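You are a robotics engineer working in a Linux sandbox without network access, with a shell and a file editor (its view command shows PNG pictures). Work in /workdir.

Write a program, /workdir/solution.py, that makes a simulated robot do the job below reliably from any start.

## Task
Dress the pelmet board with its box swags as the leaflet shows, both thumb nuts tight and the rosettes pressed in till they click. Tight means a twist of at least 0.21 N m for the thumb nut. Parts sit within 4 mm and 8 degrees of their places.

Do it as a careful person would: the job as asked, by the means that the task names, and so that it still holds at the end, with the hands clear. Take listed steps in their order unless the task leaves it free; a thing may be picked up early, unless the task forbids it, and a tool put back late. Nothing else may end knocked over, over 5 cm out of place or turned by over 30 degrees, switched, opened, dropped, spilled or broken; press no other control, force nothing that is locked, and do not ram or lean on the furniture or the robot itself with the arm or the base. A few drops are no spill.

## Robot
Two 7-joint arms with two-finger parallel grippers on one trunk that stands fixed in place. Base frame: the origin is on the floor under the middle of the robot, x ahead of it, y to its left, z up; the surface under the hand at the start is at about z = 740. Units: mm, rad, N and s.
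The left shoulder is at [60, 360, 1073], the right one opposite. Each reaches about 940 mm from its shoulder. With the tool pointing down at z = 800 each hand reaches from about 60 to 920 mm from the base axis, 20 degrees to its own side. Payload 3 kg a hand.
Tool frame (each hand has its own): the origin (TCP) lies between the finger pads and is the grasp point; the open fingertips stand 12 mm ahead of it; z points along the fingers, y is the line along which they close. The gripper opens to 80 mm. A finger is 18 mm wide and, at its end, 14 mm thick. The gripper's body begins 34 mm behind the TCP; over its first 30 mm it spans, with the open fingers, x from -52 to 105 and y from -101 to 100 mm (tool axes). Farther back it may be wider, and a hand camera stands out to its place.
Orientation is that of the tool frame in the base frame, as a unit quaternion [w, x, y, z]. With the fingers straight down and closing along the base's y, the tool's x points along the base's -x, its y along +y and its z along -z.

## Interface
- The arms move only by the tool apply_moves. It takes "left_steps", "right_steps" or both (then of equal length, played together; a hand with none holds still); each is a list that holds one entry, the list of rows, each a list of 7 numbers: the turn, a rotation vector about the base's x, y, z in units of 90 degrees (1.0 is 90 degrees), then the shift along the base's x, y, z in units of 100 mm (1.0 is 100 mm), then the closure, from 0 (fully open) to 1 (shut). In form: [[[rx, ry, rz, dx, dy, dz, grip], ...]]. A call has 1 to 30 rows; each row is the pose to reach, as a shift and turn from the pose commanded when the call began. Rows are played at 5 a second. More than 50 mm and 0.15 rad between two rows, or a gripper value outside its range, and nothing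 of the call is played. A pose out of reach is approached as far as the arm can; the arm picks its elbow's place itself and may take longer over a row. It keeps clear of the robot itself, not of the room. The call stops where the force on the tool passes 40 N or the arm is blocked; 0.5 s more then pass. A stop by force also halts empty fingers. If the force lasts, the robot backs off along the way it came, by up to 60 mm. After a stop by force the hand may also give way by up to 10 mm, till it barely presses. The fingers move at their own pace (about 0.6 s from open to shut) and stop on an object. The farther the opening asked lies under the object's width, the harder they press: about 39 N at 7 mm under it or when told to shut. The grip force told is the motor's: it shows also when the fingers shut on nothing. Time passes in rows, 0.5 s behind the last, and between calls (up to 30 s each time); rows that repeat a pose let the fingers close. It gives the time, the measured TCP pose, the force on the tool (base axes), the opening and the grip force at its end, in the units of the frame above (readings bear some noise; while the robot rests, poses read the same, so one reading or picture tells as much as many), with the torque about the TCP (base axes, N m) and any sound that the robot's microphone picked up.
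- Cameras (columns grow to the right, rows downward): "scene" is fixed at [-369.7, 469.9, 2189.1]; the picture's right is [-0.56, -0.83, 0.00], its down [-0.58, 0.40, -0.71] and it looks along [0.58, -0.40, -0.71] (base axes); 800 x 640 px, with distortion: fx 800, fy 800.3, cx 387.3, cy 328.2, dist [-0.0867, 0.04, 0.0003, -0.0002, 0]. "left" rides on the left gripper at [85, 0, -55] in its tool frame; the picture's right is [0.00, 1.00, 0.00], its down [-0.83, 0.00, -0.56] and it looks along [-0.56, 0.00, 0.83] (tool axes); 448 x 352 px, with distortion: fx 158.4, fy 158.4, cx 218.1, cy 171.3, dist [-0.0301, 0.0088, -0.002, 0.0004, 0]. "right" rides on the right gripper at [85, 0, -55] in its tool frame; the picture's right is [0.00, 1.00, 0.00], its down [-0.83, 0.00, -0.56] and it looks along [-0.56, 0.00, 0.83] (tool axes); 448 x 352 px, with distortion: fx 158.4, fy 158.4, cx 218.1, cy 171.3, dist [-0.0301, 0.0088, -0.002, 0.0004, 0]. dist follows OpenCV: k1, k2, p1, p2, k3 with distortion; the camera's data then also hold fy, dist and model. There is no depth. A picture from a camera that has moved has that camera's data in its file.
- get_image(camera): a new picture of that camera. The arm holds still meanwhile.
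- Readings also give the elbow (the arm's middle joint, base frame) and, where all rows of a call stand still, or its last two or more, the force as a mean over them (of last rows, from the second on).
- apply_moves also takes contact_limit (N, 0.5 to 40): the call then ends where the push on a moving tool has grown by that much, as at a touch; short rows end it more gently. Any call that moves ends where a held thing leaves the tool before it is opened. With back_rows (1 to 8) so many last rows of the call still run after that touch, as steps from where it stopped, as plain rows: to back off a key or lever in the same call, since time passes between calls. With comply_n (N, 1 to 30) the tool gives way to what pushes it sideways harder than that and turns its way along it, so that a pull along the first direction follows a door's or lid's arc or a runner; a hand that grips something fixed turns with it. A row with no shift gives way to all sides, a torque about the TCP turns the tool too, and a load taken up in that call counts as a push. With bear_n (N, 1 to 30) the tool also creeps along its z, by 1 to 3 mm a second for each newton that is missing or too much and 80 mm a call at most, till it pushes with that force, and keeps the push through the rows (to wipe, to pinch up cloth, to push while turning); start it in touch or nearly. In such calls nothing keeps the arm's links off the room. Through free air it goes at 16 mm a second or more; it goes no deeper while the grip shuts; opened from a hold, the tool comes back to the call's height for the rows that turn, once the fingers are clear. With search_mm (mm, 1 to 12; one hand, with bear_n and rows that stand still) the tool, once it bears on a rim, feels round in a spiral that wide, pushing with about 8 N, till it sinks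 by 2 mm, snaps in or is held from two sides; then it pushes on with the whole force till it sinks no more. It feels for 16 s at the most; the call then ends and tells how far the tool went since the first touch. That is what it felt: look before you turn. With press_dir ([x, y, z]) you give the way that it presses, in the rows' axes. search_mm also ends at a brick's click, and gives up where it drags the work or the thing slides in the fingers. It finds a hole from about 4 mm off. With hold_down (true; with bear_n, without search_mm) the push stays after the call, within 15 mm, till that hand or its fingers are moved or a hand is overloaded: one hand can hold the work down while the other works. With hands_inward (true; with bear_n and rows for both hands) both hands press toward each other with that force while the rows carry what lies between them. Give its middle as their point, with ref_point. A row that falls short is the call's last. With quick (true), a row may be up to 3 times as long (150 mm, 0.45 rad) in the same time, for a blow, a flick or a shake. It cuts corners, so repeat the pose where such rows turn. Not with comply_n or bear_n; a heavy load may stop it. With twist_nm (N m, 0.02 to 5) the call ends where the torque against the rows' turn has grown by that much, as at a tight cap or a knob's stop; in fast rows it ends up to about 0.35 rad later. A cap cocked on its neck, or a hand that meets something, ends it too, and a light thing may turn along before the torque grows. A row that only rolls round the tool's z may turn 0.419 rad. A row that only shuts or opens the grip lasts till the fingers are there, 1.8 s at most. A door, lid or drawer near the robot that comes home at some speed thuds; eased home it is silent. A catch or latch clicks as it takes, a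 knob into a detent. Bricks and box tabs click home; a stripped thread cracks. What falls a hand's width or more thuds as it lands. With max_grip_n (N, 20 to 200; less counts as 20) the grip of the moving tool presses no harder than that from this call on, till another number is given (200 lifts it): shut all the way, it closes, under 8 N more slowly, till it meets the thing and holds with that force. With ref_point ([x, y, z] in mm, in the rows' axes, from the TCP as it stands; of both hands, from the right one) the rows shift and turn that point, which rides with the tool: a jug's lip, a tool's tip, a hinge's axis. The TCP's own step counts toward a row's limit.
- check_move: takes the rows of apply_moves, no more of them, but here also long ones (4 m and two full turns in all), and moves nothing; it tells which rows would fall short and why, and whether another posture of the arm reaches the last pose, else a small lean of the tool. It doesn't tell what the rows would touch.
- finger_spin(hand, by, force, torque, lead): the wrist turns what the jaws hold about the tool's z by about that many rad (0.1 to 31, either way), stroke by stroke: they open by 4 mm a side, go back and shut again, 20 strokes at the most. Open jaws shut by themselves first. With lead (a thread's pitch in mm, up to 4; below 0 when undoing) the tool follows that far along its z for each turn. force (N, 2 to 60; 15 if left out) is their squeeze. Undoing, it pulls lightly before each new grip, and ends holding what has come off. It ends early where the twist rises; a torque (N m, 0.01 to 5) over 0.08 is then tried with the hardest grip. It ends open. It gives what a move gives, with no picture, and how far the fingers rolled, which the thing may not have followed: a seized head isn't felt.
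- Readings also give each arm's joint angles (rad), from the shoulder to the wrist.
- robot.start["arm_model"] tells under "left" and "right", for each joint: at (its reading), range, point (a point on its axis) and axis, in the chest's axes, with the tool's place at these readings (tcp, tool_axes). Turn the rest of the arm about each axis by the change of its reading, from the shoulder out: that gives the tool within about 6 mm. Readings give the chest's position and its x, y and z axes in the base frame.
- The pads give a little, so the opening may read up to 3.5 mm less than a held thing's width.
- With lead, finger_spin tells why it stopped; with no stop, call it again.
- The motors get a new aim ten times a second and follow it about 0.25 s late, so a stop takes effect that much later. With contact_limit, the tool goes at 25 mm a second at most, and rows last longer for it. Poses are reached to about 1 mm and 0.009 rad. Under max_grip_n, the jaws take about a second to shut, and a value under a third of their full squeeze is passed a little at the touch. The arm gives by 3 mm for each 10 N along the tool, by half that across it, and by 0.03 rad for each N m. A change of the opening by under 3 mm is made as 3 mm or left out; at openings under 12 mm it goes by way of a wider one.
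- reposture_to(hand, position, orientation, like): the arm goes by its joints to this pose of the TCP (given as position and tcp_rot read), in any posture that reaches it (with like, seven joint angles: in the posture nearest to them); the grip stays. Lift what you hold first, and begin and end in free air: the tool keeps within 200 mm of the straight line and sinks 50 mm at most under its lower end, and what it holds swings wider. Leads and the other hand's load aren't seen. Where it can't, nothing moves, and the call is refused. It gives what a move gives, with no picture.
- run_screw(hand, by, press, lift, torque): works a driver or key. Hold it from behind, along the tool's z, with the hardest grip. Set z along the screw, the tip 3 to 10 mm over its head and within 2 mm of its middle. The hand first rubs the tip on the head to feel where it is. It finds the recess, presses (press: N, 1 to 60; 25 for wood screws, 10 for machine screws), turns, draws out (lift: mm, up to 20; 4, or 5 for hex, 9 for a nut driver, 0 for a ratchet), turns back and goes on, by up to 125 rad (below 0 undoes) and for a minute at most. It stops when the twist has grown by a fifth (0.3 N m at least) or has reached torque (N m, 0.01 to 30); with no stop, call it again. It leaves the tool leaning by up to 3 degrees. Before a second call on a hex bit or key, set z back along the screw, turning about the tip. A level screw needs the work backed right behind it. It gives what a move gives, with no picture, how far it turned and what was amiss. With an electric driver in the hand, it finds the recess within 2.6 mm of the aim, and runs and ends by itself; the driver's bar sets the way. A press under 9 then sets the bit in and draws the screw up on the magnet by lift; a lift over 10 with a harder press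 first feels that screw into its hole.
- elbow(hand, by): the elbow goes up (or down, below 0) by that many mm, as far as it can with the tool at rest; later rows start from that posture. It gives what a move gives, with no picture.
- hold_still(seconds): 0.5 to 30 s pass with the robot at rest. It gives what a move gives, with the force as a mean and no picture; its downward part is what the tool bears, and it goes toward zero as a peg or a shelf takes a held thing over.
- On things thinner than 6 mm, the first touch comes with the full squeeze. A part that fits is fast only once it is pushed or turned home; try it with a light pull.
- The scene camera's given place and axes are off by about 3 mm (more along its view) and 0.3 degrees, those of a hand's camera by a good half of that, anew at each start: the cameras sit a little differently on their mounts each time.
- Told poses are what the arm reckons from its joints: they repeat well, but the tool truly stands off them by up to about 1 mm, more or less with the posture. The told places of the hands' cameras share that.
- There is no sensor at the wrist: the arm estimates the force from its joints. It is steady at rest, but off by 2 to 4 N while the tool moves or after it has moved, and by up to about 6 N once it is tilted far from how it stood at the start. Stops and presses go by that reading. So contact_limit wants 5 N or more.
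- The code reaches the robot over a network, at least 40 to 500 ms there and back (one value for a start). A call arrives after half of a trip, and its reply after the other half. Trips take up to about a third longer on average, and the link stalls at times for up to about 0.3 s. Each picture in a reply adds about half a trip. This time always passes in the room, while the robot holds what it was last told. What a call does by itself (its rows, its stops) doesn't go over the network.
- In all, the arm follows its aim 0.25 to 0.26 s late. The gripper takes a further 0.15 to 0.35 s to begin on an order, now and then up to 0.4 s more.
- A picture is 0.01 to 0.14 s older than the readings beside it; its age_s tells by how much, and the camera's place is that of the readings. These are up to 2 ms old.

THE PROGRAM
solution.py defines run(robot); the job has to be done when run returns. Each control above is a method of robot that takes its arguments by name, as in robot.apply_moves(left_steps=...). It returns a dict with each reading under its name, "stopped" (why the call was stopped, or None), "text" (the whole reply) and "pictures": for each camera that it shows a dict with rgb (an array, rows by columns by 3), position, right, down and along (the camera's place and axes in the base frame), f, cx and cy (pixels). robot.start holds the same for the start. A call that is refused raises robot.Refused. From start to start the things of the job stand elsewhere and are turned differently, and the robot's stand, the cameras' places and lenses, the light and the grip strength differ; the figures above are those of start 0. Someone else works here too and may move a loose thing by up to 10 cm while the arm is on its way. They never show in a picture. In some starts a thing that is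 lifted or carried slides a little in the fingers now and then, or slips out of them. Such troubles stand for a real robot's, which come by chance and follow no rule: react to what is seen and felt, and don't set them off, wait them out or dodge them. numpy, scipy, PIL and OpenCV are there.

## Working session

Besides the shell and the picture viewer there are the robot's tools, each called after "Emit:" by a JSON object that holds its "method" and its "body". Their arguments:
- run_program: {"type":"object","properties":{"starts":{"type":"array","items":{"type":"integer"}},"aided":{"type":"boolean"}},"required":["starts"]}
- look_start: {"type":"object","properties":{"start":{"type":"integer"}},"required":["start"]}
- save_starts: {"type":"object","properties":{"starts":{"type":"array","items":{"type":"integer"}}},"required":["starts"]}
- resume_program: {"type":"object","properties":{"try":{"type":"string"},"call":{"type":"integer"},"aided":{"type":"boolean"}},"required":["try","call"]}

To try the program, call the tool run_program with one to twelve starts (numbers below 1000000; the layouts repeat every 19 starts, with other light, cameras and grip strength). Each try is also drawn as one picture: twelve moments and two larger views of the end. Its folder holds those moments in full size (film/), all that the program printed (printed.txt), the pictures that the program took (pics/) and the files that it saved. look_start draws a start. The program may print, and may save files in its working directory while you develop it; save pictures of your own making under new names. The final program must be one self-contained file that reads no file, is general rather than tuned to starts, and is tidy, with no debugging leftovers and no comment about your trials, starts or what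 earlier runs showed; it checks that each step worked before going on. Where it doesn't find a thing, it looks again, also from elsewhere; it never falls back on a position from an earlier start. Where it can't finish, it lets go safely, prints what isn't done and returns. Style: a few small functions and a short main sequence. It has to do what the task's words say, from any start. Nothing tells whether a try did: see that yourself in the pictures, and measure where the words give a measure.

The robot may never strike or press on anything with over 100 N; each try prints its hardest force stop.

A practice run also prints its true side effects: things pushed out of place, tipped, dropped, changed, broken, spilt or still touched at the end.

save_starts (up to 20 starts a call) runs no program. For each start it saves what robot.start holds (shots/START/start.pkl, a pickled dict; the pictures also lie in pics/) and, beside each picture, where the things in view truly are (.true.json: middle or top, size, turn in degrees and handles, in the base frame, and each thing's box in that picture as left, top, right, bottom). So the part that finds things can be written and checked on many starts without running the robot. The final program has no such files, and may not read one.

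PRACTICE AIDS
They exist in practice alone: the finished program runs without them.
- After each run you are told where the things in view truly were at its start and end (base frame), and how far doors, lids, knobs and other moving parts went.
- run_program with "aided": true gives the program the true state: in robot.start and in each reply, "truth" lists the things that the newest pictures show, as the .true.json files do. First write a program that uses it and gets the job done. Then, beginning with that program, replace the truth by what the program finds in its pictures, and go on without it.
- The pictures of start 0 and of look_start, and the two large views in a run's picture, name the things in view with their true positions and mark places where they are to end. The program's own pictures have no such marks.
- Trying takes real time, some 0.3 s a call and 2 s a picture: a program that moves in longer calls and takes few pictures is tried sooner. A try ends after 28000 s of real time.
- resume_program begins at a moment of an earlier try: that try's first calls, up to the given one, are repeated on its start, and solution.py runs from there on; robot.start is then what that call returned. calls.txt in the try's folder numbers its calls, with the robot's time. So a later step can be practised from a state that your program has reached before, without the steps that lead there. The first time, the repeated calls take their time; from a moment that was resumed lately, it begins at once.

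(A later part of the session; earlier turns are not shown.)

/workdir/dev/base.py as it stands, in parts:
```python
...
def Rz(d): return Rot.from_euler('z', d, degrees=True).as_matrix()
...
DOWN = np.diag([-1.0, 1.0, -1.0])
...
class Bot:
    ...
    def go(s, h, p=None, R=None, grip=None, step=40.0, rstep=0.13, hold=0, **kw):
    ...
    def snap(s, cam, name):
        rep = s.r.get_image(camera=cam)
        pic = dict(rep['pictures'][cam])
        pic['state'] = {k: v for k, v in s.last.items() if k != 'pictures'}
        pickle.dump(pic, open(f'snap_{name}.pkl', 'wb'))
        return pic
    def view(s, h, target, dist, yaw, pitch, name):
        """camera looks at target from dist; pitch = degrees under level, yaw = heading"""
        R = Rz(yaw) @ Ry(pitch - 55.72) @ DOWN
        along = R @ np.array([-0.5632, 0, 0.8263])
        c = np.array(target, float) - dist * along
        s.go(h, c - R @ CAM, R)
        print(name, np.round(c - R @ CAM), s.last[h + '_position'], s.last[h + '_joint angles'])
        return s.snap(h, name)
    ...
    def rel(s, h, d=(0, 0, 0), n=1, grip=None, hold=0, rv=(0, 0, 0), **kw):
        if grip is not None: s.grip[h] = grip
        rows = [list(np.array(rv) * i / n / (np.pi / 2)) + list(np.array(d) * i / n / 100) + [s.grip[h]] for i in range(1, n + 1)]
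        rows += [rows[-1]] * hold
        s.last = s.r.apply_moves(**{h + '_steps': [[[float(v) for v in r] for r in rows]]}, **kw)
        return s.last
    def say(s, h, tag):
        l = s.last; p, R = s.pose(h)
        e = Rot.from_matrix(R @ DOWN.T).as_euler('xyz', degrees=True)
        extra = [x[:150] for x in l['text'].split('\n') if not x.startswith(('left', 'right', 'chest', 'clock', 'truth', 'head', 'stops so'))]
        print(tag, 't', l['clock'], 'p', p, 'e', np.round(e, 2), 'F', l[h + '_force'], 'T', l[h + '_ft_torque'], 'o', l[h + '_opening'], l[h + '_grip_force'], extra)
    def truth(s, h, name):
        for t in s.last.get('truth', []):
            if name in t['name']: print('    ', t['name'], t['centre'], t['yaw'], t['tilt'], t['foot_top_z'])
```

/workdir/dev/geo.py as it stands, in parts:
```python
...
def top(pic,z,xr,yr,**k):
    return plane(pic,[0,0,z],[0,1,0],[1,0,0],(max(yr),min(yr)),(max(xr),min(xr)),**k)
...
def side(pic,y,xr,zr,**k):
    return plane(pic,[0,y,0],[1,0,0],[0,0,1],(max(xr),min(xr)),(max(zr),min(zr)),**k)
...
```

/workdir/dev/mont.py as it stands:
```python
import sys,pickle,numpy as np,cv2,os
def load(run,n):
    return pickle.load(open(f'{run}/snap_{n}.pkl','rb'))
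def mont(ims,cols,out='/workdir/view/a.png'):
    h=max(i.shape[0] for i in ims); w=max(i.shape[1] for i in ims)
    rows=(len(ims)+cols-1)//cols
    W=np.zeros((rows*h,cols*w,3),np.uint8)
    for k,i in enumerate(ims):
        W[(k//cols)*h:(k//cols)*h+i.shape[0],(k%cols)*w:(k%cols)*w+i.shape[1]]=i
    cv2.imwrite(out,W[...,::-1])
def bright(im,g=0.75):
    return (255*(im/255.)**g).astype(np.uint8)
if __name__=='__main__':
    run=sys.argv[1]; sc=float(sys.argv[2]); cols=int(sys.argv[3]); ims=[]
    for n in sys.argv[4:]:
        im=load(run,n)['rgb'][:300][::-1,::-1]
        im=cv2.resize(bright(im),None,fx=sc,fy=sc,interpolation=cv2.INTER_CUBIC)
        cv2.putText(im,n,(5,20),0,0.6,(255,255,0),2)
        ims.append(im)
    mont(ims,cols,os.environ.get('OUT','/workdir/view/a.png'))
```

View /workdir/view/a.png

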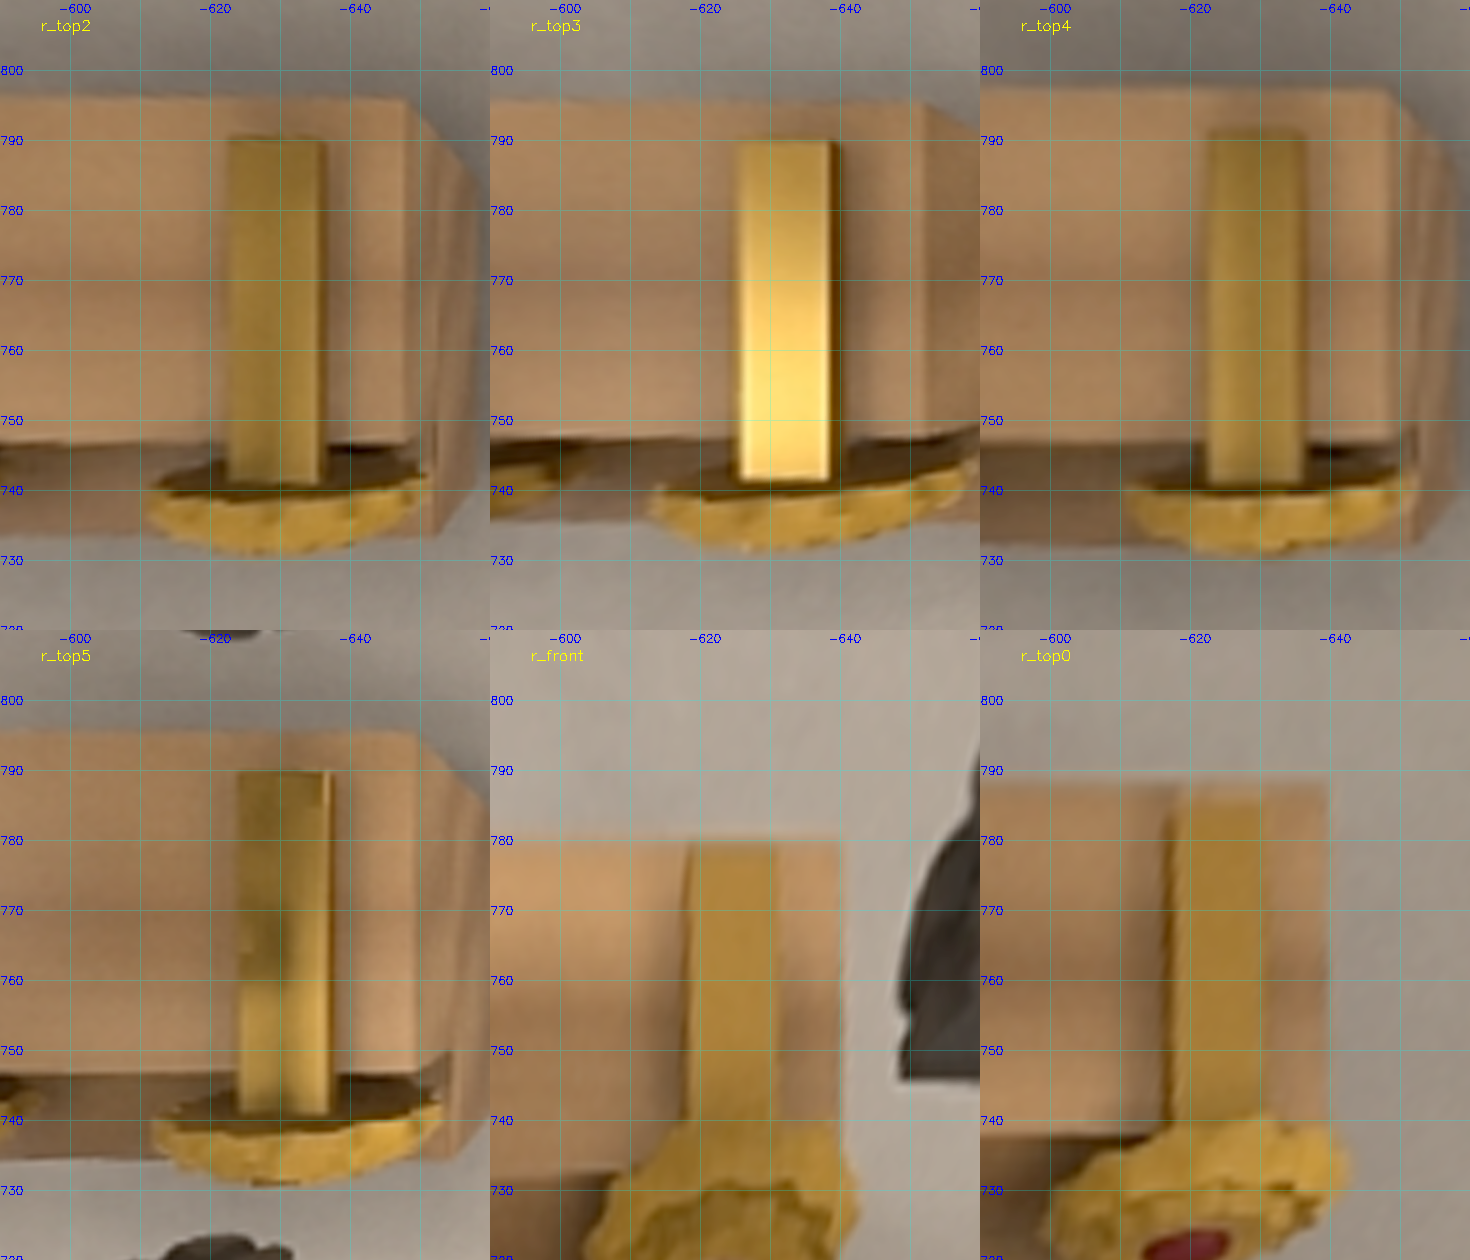

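```bash
cd /workdir
cat > dev/e12.py <<'EOF'
def run(robot):
    b = Bot(robot); h = 'right'; RR = Rz(90) @ DOWN
    b.grip['right'] = 0.47
    b.rel(h, [0, 0, 60], n=2)
    b.go(h, [700, -500, 1020], RR, grip=0.65)
    b.go(h, [736, -626, 960], RR)
    b.go(h, [736, -626, 860], RR); b.snap(h, 'r_over')
    b.go(h, [736, -626, 835], RR, step=4, contact_limit=6); b.say(h, 'down'); b.snap(h, 'r_down')
    b.rel(h, grip=1); b.say(h, 'shut'); b.snap(h, 'r_shut'); b.truth(h, 'rosette')
    for i in range(4):
        b.rel(h, [0, 0, 6], n=3, hold=2); b.say(h, 'lift')
    b.snap(h, 'r_lift'); b.truth(h, 'rosette')
    b.go(h, [736, -626, 1020], RR); b.snap(h, 'r_up')
    b.go(h, [600, -60, 1040], RR); b.snap(h, 'r_show'); b.truth(h, 'rosette')
    b.view('left', [625, -60, 1020], 190, -90, 10, 'r_side')
    b.view('left', [625, -60, 1020], 150, -90, -10, 'r_side2'); b.truth(h, 'rosette')
EOF
cat dev/base.py dev/e12.py > solution.py
```

```text
(no output)
```

Emit:
{"method": "resume_program", "body": {"try": "runs/015_start9", "call": 208, "aided": true}}

```text
start 9: the program ran to its end; ended at 472 s after 22 calls; force stops 0; side effects: pm rosette1 is still touched; picture: runs/018_start9/film.png
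truly, at the start (base frame, mm): sample swag middle [587.0, 235.0, 815.0], turned -90.0 degrees; sample swag middle [587.0, -535.0, 815.0], turned -90.0 degrees; pleated tail middle [733.0, 160.0, 832.0], turned -90.0 degrees; pleated tail middle [733.0, -460.0, 832.0], turned -90.0 degrees; fabric bell middle [732.0, 260.0, 858.0], turned -90.0 degrees; cover strip middle [685.0, -147.0, 756.0], turned -89.0 degrees; thumb nut middle [598.0, -89.0, 747.0], turned -63.0 degrees; gold rosette middle [761.0, -554.0, 814.0], turned -90.0 degrees; thumb nut middle [617.0, -241.0, 747.0], turned -79.0 degrees; gold rosette middle [761.0, -626.0, 814.0], turned -90.0 degrees
truly, at the end (base frame, mm): sample swag middle [727.0, -35.0, 870.0], turned -90.0 degrees; sample swag middle [727.0, -264.0, 870.0], turned -90.0 degrees; pleated tail middle [724.0, 52.0, 851.0], turned -90.0 degrees; pleated tail middle [723.0, -352.0, 852.0], turned -89.0 degrees; fabric bell middle [722.0, -150.0, 878.0], turned -90.0 degrees; cover strip middle [751.0, -150.0, 943.0], turned -90.0 degrees; thumb nut middle [540.0, -88.0, 747.0], turned -69.0 degrees; gold rosette middle [761.0, -554.0, 814.0], turned -90.0 degrees; thumb nut middle [764.0, -260.0, 956.0], turned -85.0 degrees; gold rosette middle [619.0, -59.0, 1018.0], turned -90.0 degrees
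down t 452.7 p [ 736.6 -625.9  835.4] e [ 0.    0.   90.16] F [-1.7, 0.4, 3.5] T [0.08, -0.17, -0.14] o 28.4 0.0 []
shut t 454.2 p [ 737.9 -625.   835.6] e [-0.16  0.   90.16] F [3.1, -0.3, -1.1] T [-0.1, -0.01, -0.1] o 7.9 34.0 []
     gold rosette [761.0, -554.0, 814.0] -90.0 1 [792.0, 837.0]
     gold rosette [762.0, -625.0, 814.0] -90.0 0 [792.0, 836.0]
lift t 456.0 p [ 737.3 -625.9  839. ] e [-0.16  0.   90.16] F [1.8, -2.0, 0.9] T [0.16, 0.17, -0.14] o 8.1 32.9 []
lift t 457.7 p [ 735.9 -626.1  846.4] e [-0.16  0.   90.08] F [-1.6, -0.9, 0.7] T [0.17, -0.08, -0.2] o 5.5 32.8 []
lift t 459.5 p [ 736.1 -626.1  852.7] e [-0.24  0.08 90.08] F [-0.9, -1.2, 1.2] T [0.09, 0.0, 0.0] o 5.5 32.9 []
lift t 461.1 p [ 736.  -625.8  858.7] e [-0.24  0.08 90.08] F [0.6, -0.6, -0.6] T [0.18, 0.1, -0.28] o 5.5 32.6 []
     gold rosette [761.0, -554.0, 814.0] -90.0 1 [792.0, 837.0]
     gold rosette [755.0, -626.0, 837.0] -90.0 1 [814.0, 860.0]
     gold rosette [761.0, -554.0, 814.0] -90.0 1 [792.0, 837.0]
     gold rosette [619.0, -60.0, 1018.0] -90.0 1 [996.0, 1040.0]
r_side [ 625.   28. 1075.] [624.4, 30.1, 1075.4] [0.225, 0.209, 0.175, 1.923, 0.934, 0.904, -1.745]
r_side2 [ 625.    3. 1049.] [624.8, 2.4, 1048.8] [0.145, 0.311, 0.246, 1.941, 1.379, 0.981, -2.121]
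     gold rosette [761.0, -554.0, 814.0] -90.0 1 [792.0, 837.0]
     gold rosette [619.0, -59.0, 1018.0] -90.0 0 [996.0, 1040.0]
```

```bash
cd /workdir && python3 dev/mont.py runs/018_start9 1.6 2 r_down r_shut r_lift r_up r_side r_side2
```

```text
(no output)
```

View /workdir/view/a.png

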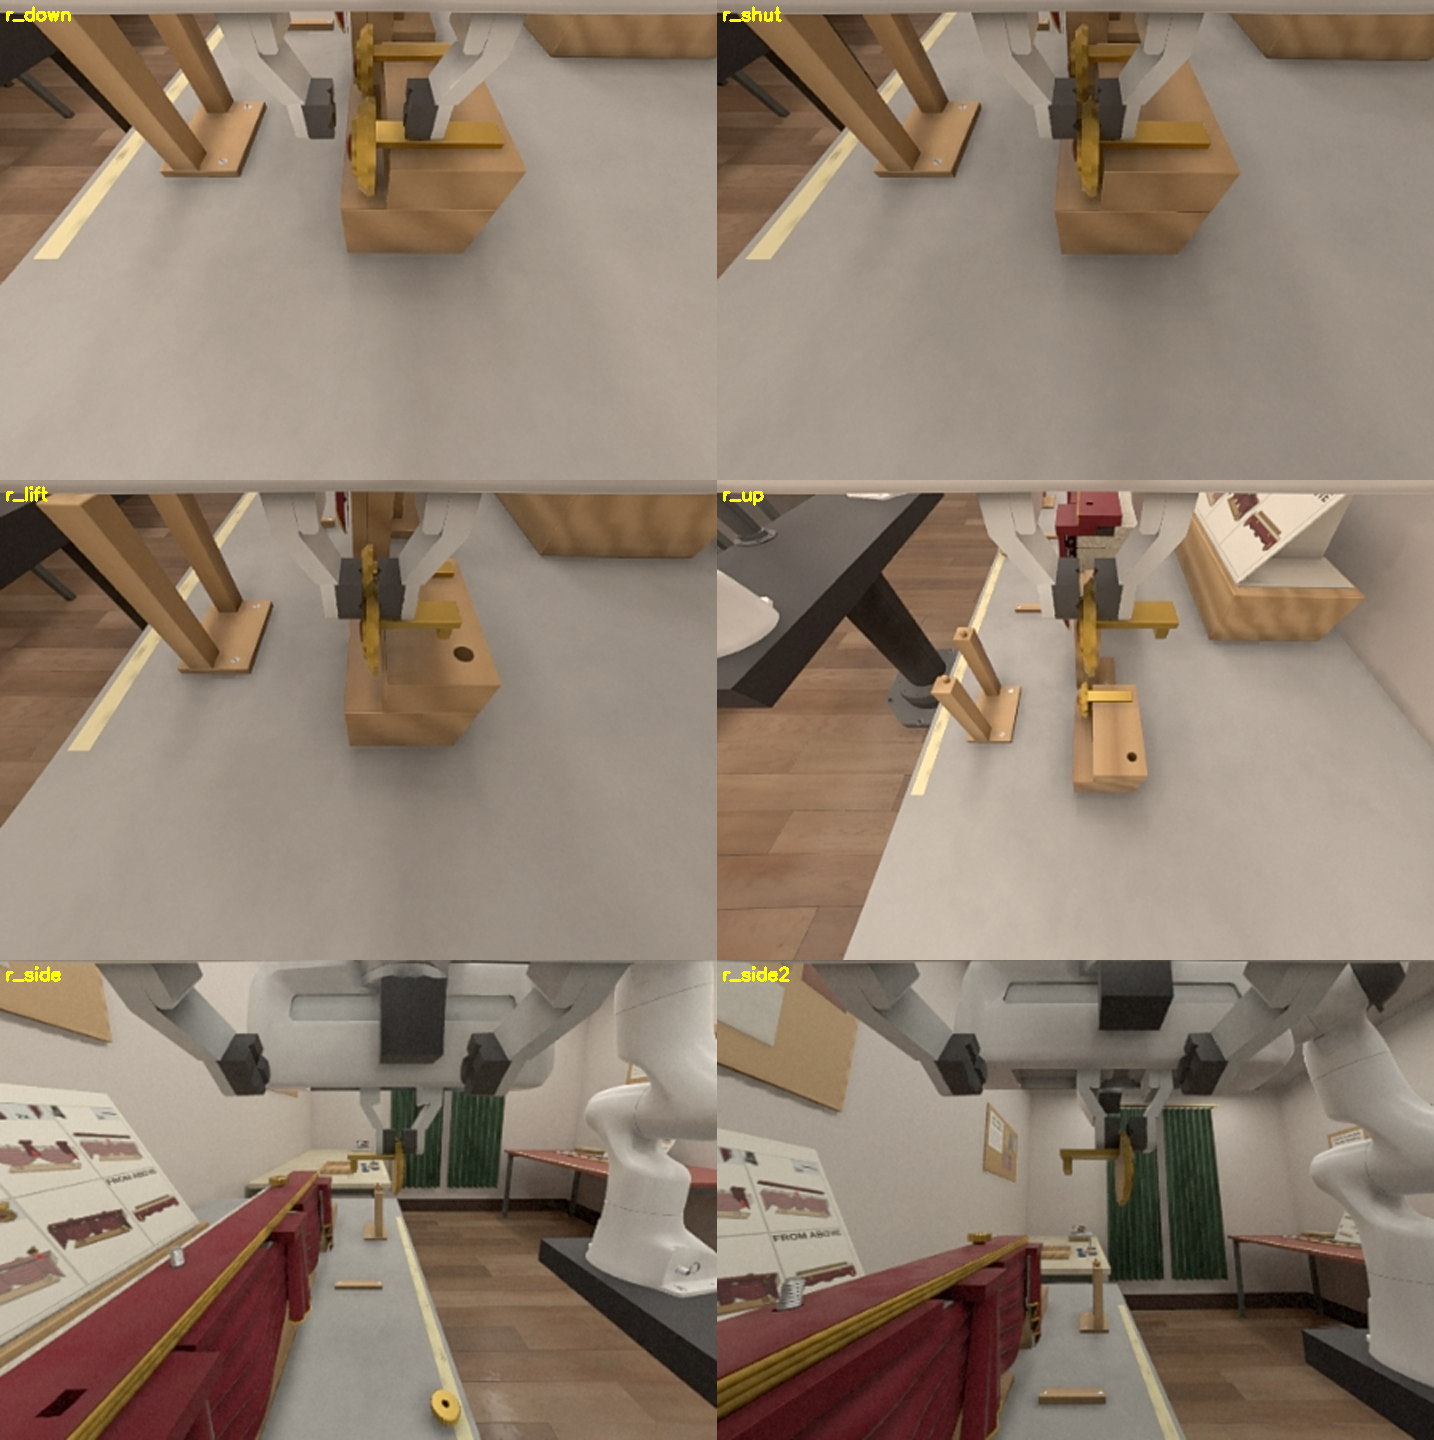

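```bash
cd /workdir && cat > dev/m3.py <<'EOF'
import sys; sys.path.insert(0,'dev')
from geo import *
r='runs/018_start9'
ims=[]
for n,y in (('r_side2',-56),('r_side',-56),('r_show',-64)):
    p=load(r,n); print(p['state']['right_position'],p['state']['right_tcp_rot'])
    ims.append(side(p,y,(585,665),(990,1050),s=9,lab=n,grid=5))
ims.append(top(load(r,'r_show'),1025.5,(585,665),(-30,-90),s=9,lab='show',grid=5))
ims.append(top(load(r,'r_lift'),818,(730,810),(-600,-660),s=9,lab='hole',grid=5))
ims.append(top(load(r,'r_side'),949,(720,790),(20,80),s=9,lab='hole',grid=5))
mont(ims,2)
EOF
python3 dev/m3.py
```

```text
[599.8, -59.6, 1040.3] [-0.001, 0.707, -0.707, 0.0]
[600.0, -59.6, 1040.1] [-0.001, 0.707, -0.707, 0.0]
[600.0, -59.8, 1040.2] [0.001, -0.707, 0.708, 0.0]
```

View /workdir/view/a.png

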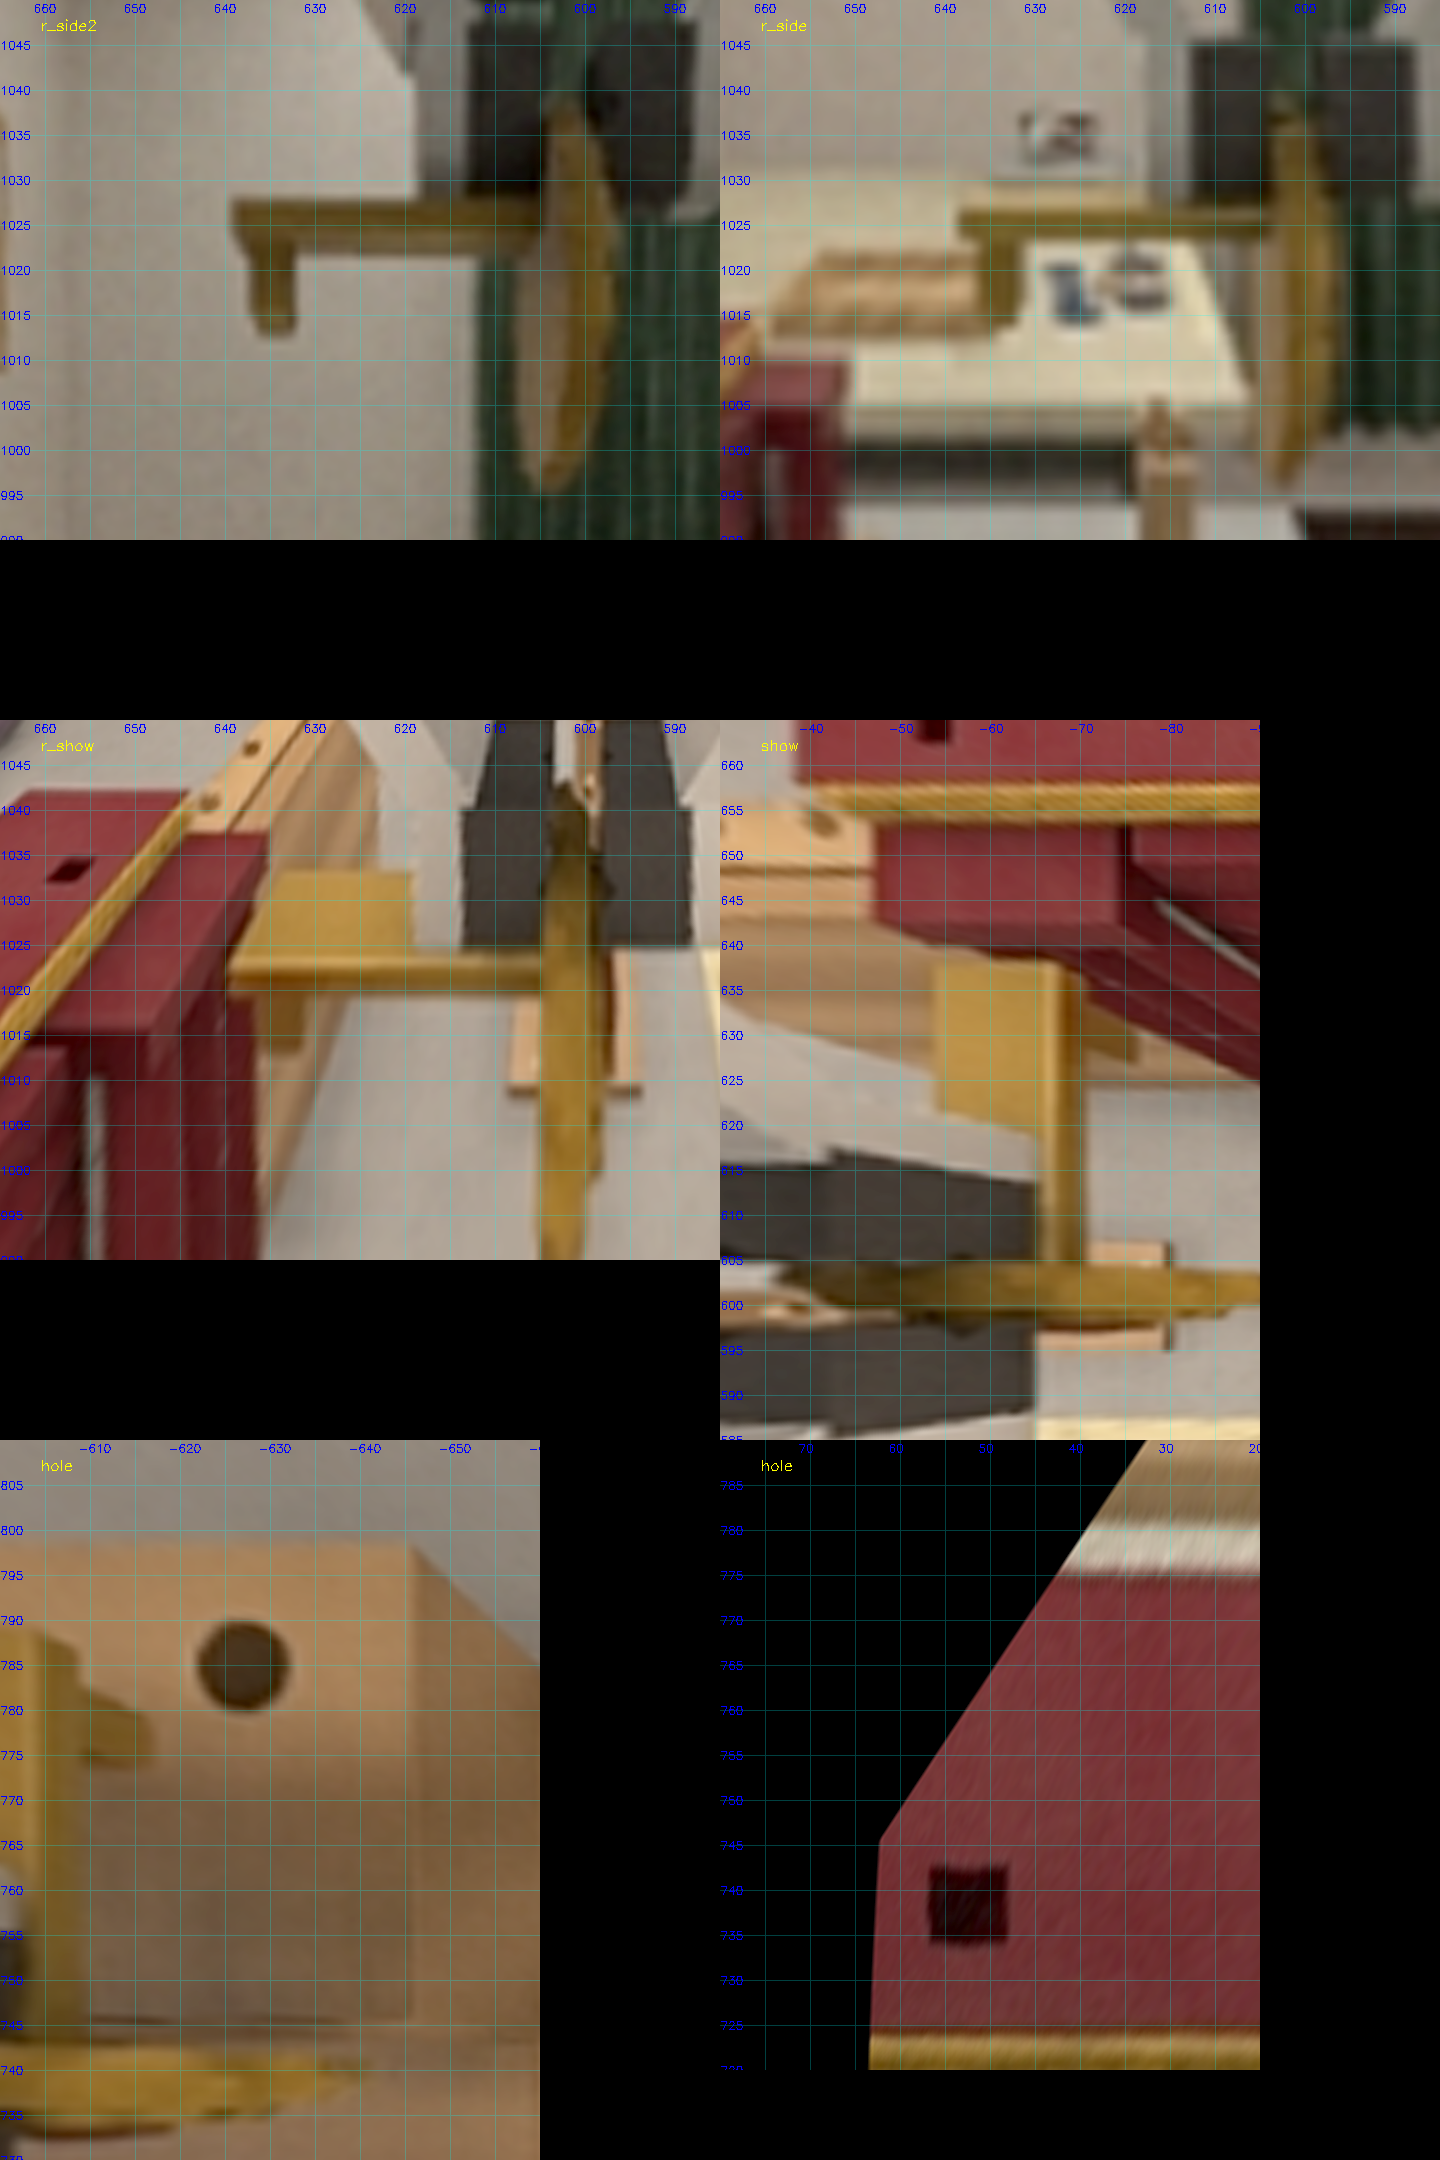

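```bash
cd /workdir && cat > dev/m3.py <<'EOF'
import sys; sys.path.insert(0,'dev')
from geo import *
r='runs/018_start9'
ims=[]
for n in ('r_over','r_down','r_shut','r_lift','r_up','r_show'):
    p=load(r,n); print(n,p['state']['right_position'],p['state']['right_tcp_rot'],p['position'])
    im=p['rgb'][170:290,130:270][::-1,::-1]
    im=cv2.resize(bright(im),None,fx=4,fy=4,interpolation=cv2.INTER_CUBIC); cv2.putText(im,n,(5,20),0,0.6,(255,255,0),2); ims.append(im)
    for t in p['state'].get('truth',[]):
        if 'ros' in t['name']: print('   ',t)
mont(ims,3)
EOF
python3 dev/m3.py; ls runs/018_start9 runs/018_start9/pics runs/018_start9/film
```

```text
r_over [736.2, -626.8, 860.1] [0.001, 0.708, -0.707, -0.001] [ 736.1 -712.2  915.2]
    {'name': 'gold rosette', 'centre': [761.0, -554.0, 814.0], 'size': [44.0, 63.0, 44.0], 'yaw': -90.0, 'tilt': 1, 'foot_top_z': [792.0, 837.0]}
    {'name': 'gold rosette', 'centre': [761.0, -626.0, 814.0], 'size': [44.0, 63.0, 44.0], 'yaw': -90.0, 'tilt': 1, 'foot_top_z': [792.0, 837.0]}
r_down [736.6, -625.9, 835.4] [0.0, 0.708, -0.706, 0.0] [ 736.7 -711.2  890.8]
    {'name': 'gold rosette', 'centre': [761.0, -554.0, 814.0], 'size': [44.0, 63.0, 44.0], 'yaw': -90.0, 'tilt': 1, 'foot_top_z': [792.0, 837.0]}
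    {'name': 'gold rosette', 'centre': [761.0, -626.0, 814.0], 'size': [44.0, 63.0, 44.0], 'yaw': -90.0, 'tilt': 0, 'foot_top_z': [792.0, 836.0]}
r_shut [737.9, -625.0, 835.6] [-0.001, 0.708, -0.706, 0.001] [ 737.8 -710.4  890.7]
    {'name': 'gold rosette', 'centre': [761.0, -554.0, 814.0], 'size': [44.0, 63.0, 44.0], 'yaw': -90.0, 'tilt': 1, 'foot_top_z': [792.0, 837.0]}
    {'name': 'gold rosette', 'centre': [762.0, -625.0, 814.0], 'size': [44.0, 63.0, 44.0], 'yaw': -90.0, 'tilt': 0, 'foot_top_z': [792.0, 836.0]}
r_lift [736.0, -625.8, 858.7] [-0.001, 0.708, -0.707, 0.002] [ 736.  -711.3  914.1]
    {'name': 'gold rosette', 'centre': [761.0, -554.0, 814.0], 'size': [44.0, 63.0, 44.0], 'yaw': -90.0, 'tilt': 1, 'foot_top_z': [792.0, 837.0]}
    {'name': 'gold rosette', 'centre': [755.0, -626.0, 837.0], 'size': [44.0, 63.0, 44.0], 'yaw': -90.0, 'tilt': 1, 'foot_top_z': [814.0, 860.0]}
r_up [735.8, -626.6, 1019.8] [-0.001, 0.708, -0.707, 0.001] [ 735.5 -711.9 1074.7]
    {'name': 'gold rosette', 'centre': [761.0, -554.0, 814.0], 'size': [44.0, 63.0, 44.0], 'yaw': -90.0, 'tilt': 1, 'foot_top_z': [792.0, 837.0]}
    {'name': 'gold rosette', 'centre': [755.0, -627.0, 998.0], 'size': [44.0, 63.0, 44.0], 'yaw': -90.0, 'tilt': 1, 'foot_top_z': [975.0, 1020.0]}
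r_show [600.0, -59.8, 1040.2] [0.001, -0.707, 0.708, 0.0] [ 599.9 -144.8 1094.8]
    {'name': 'gold rosette', 'centre': [761.0, -554.0, 814.0], 'size': [44.0, 63.0, 44.0], 'yaw': -90.0, 'tilt': 1, 'foot_top_z': [792.0, 837.0]}
    {'name': 'gold rosette', 'centre': [619.0, -60.0, 1018.0], 'size': [44.0, 63.0, 44.0], 'yaw': -90.0, 'tilt': 1, 'foot_top_z': [996.0, 1040.0]}
runs/018_start9:
calls.txt
film
film.png
pics
printed.txt
snap_r_down.pkl
snap_r_lift.pkl
snap_r_over.pkl
snap_r_show.pkl
snap_r_shut.pkl
snap_r_side.pkl
snap_r_side2.pkl
snap_r_up.pkl
solution.py

runs/018_start9/film:
00_441s.png
01_441s.png
02_441s.png
03_467s.png
04_467s.png
05_467s.png
06_467s.png
07_467s.png
08_467s.png
09_472s.png
10_472s.png
11_472s.png

runs/018_start9/pics:
253_right.json
253_right.png
258_right.json
258_right.png
260_right.json
260_right.png
262_right.json
262_right.png
267_right.json
267_right.png
269_right.json
269_right.png
272_right.json
272_right.png
274_left.json
274_left.png
276_left.json
276_left.png
```

View /workdir/view/a.png

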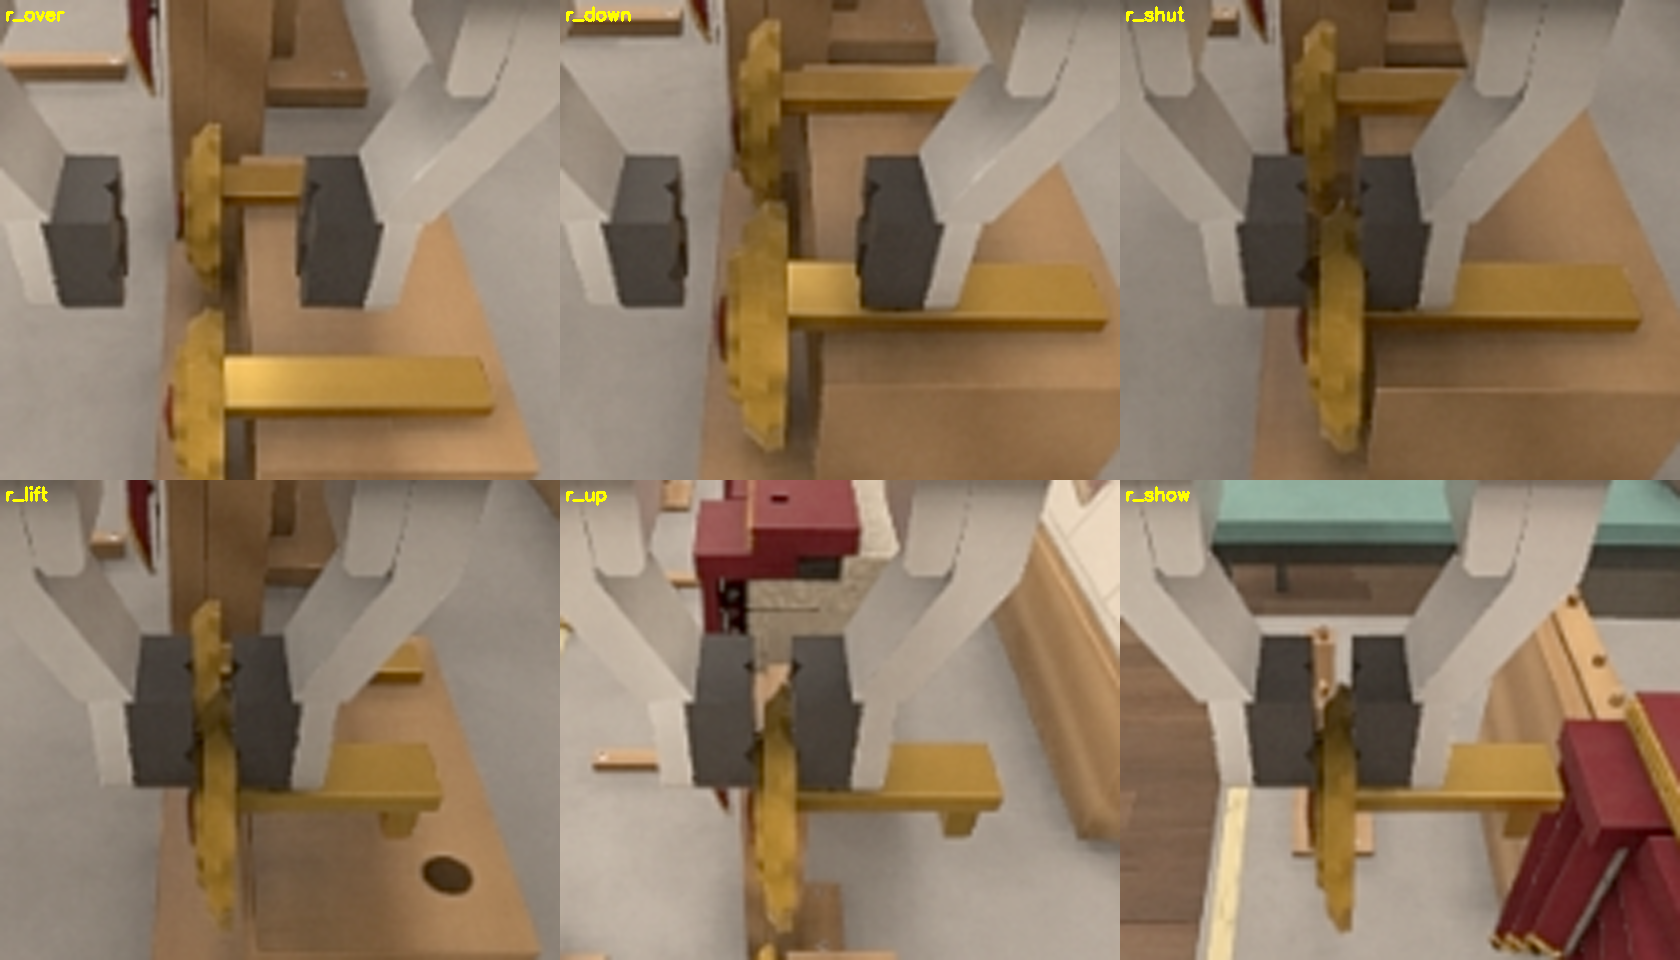

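```bash
cd /workdir
cat > dev/m3.py <<'EOF'
import sys; sys.path.insert(0,'dev')
from geo import *
r='runs/017_start9'
ims=[]
ims.append(top(load(r,'r_top0'),906,(700,790),(-420,-510),s=6,lab='top0',grid=10))
ims.append(top(load(r,'r_top1'),906,(700,790),(-420,-510),s=6,lab='top1',grid=10))
ims.append(side(load(r,'r_top2'),-492,(700,790),(740,920),s=4,lab='top2',grid=10))
ims.append(side(load(r,'r_top4'),-492,(700,790),(740,920),s=4,lab='top4',grid=10))
ims.append(side(load('runs/018_start9','r_down'),-646,(710,810),(760,850),s=6,lab='block',grid=10))
ims.append(side(load('runs/018_start9','r_down'),-633,(710,810),(780,850),s=7,lab='arm',grid=5))
mont(ims,3)
EOF
python3 dev/m3.py
```

```text
(no output)
```

View /workdir/view/a.png

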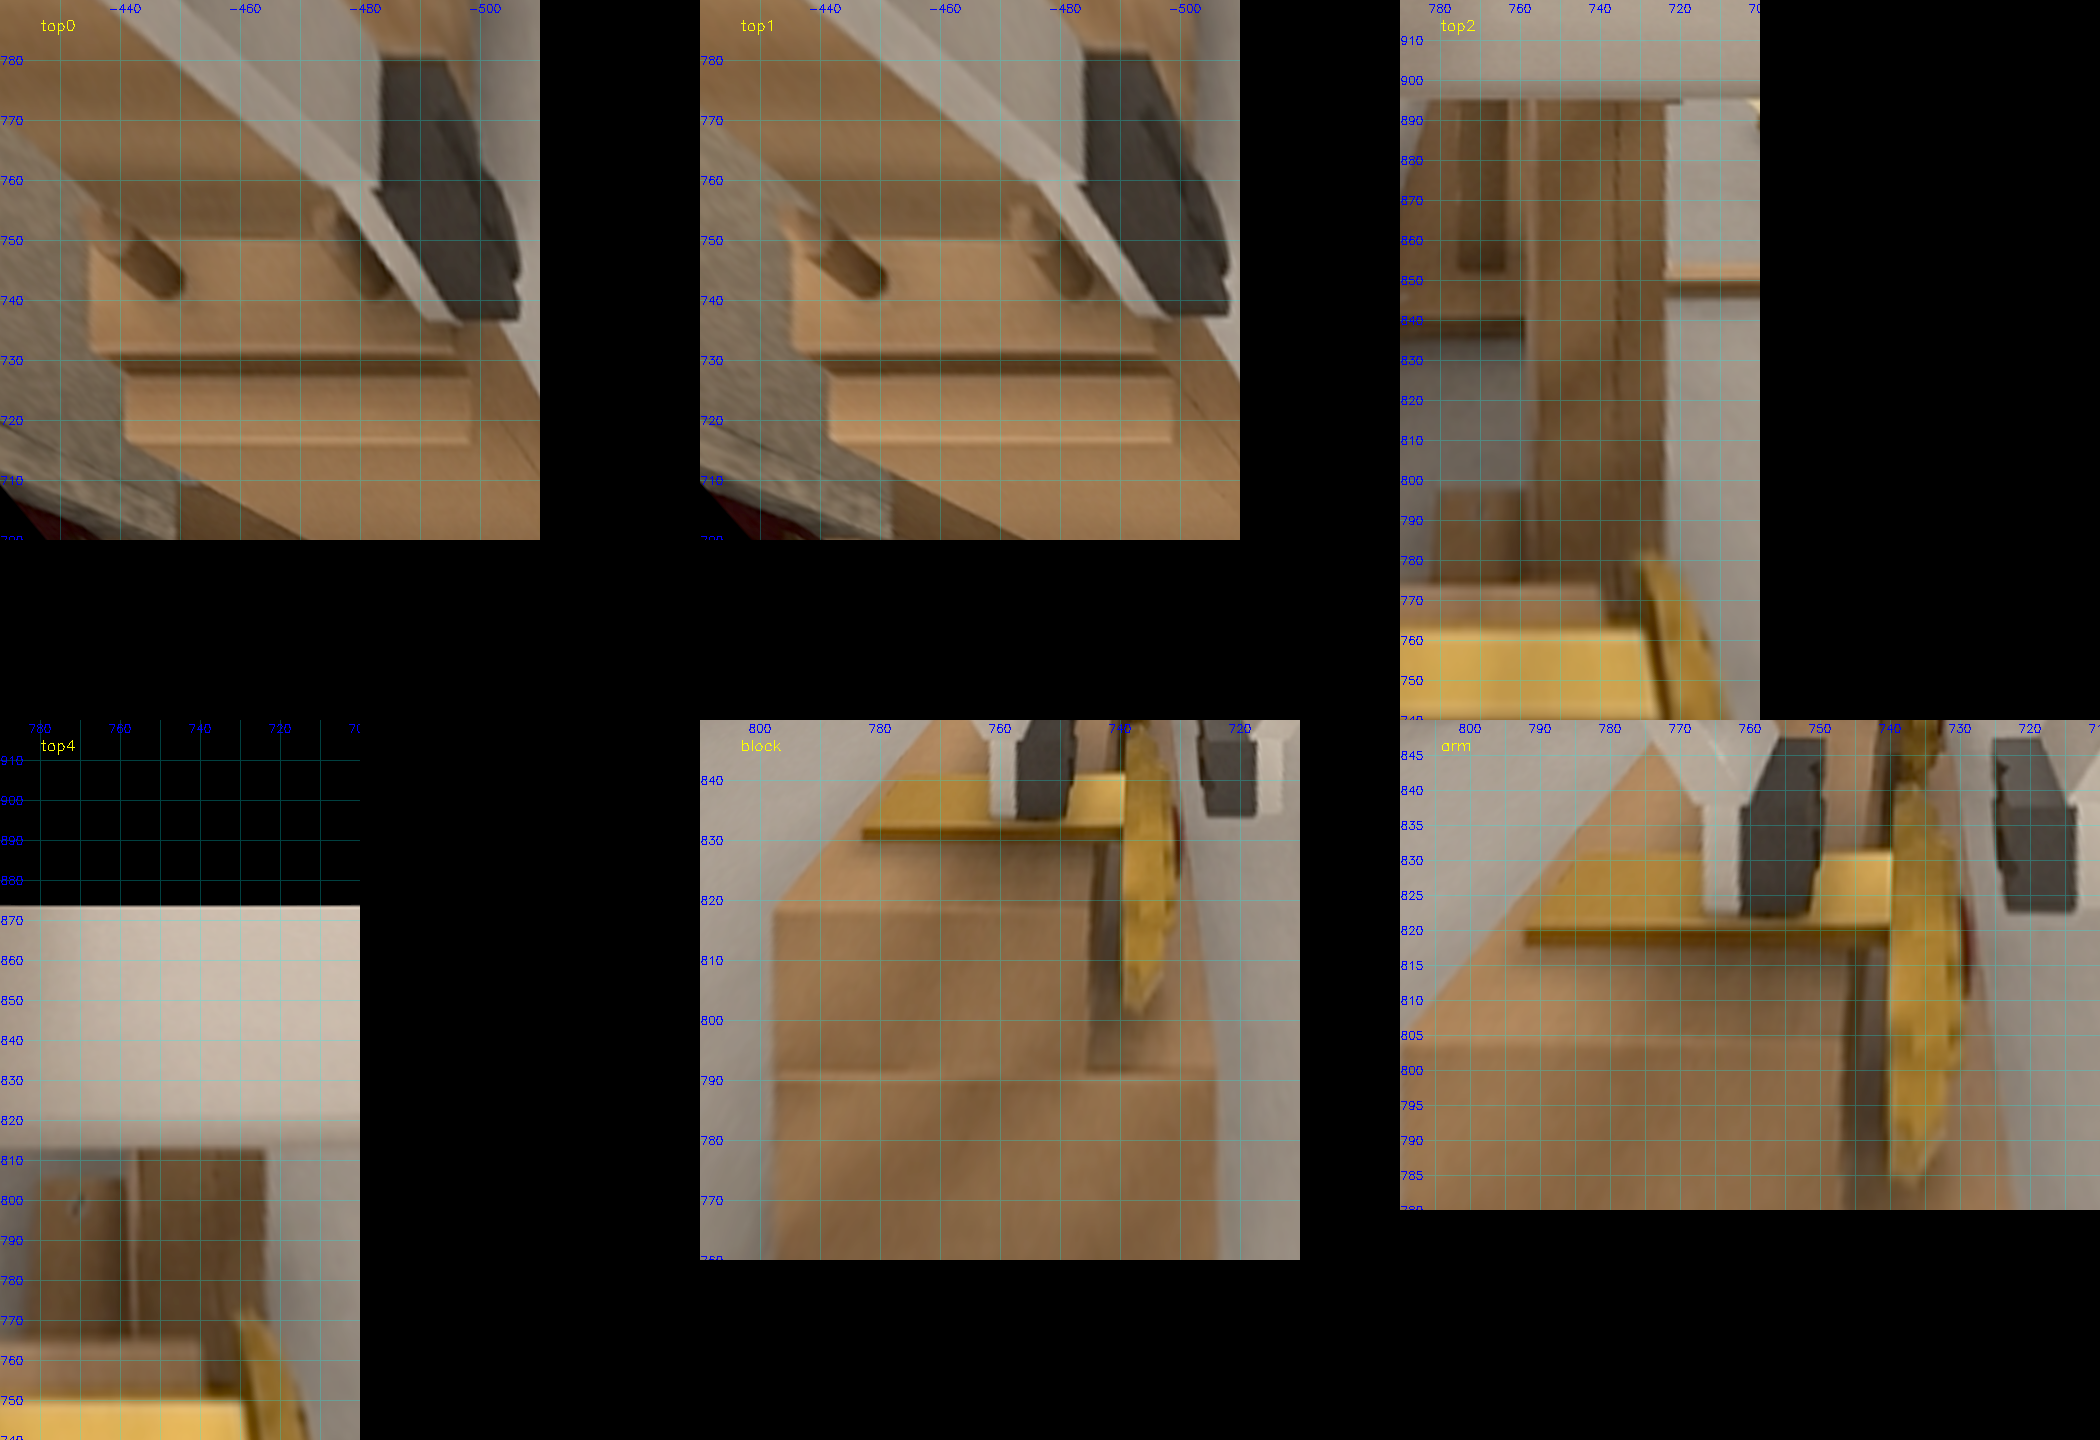

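```bash
cd /workdir
cat > dev/e12.py <<'EOF'
def run(robot):
    b = Bot(robot); h = 'right'; RR = Rz(90) @ DOWN
    b.grip['right'] = 0.47
    b.rel(h, [0, 0, 60], n=2)
    b.go(h, [740, -500, 1020], DOWN, grip=0.65)
    b.go(h, [787, -554, 960], DOWN); b.snap(h, 'r_high')
    b.go(h, [787, -554, 900], DOWN, step=15); b.snap(h, 'r_over')
    b.go(h, [787, -554, 840], DOWN, step=4, contact_limit=8); b.say(h, 'down'); b.snap(h, 'r_down')
    if b.last['stopped']: return
    b.rel(h, [0, 0, -13], n=13, contact_limit=5); b.say(h, 'touch'); b.snap(h, 'r_touch')
    b.rel(h, grip=1); b.say(h, 'shut'); b.snap(h, 'r_shut'); b.truth(h, 'rosette')
    for i in range(3):
        b.rel(h, [0, 0, 6], n=3, hold=2); b.say(h, 'lift')
    b.snap(h, 'r_lift'); b.truth(h, 'rosette')
    b.go(h, [787, -554, 1020], DOWN); b.snap(h, 'r_up')
    b.go(h, [742, -352.5, 1000], DOWN); b.snap(h, 'r_above'); b.truth(h, 'rosette')
    b.go(h, [741, -352.5, 978], DOWN, step=8); b.snap(h, 'r_near'); b.truth(h, 'rosette')
    for i in range(11):
        b.rel(h, [0, 0, -2], n=2, hold=2); b.say(h, 'sink')
        if b.last['right_force'][2] > 28: break
    b.snap(h, 'r_in'); b.truth(h, 'rosette')
EOF
cat dev/base.py dev/e12.py > solution.py
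```

```text
(no output)
```

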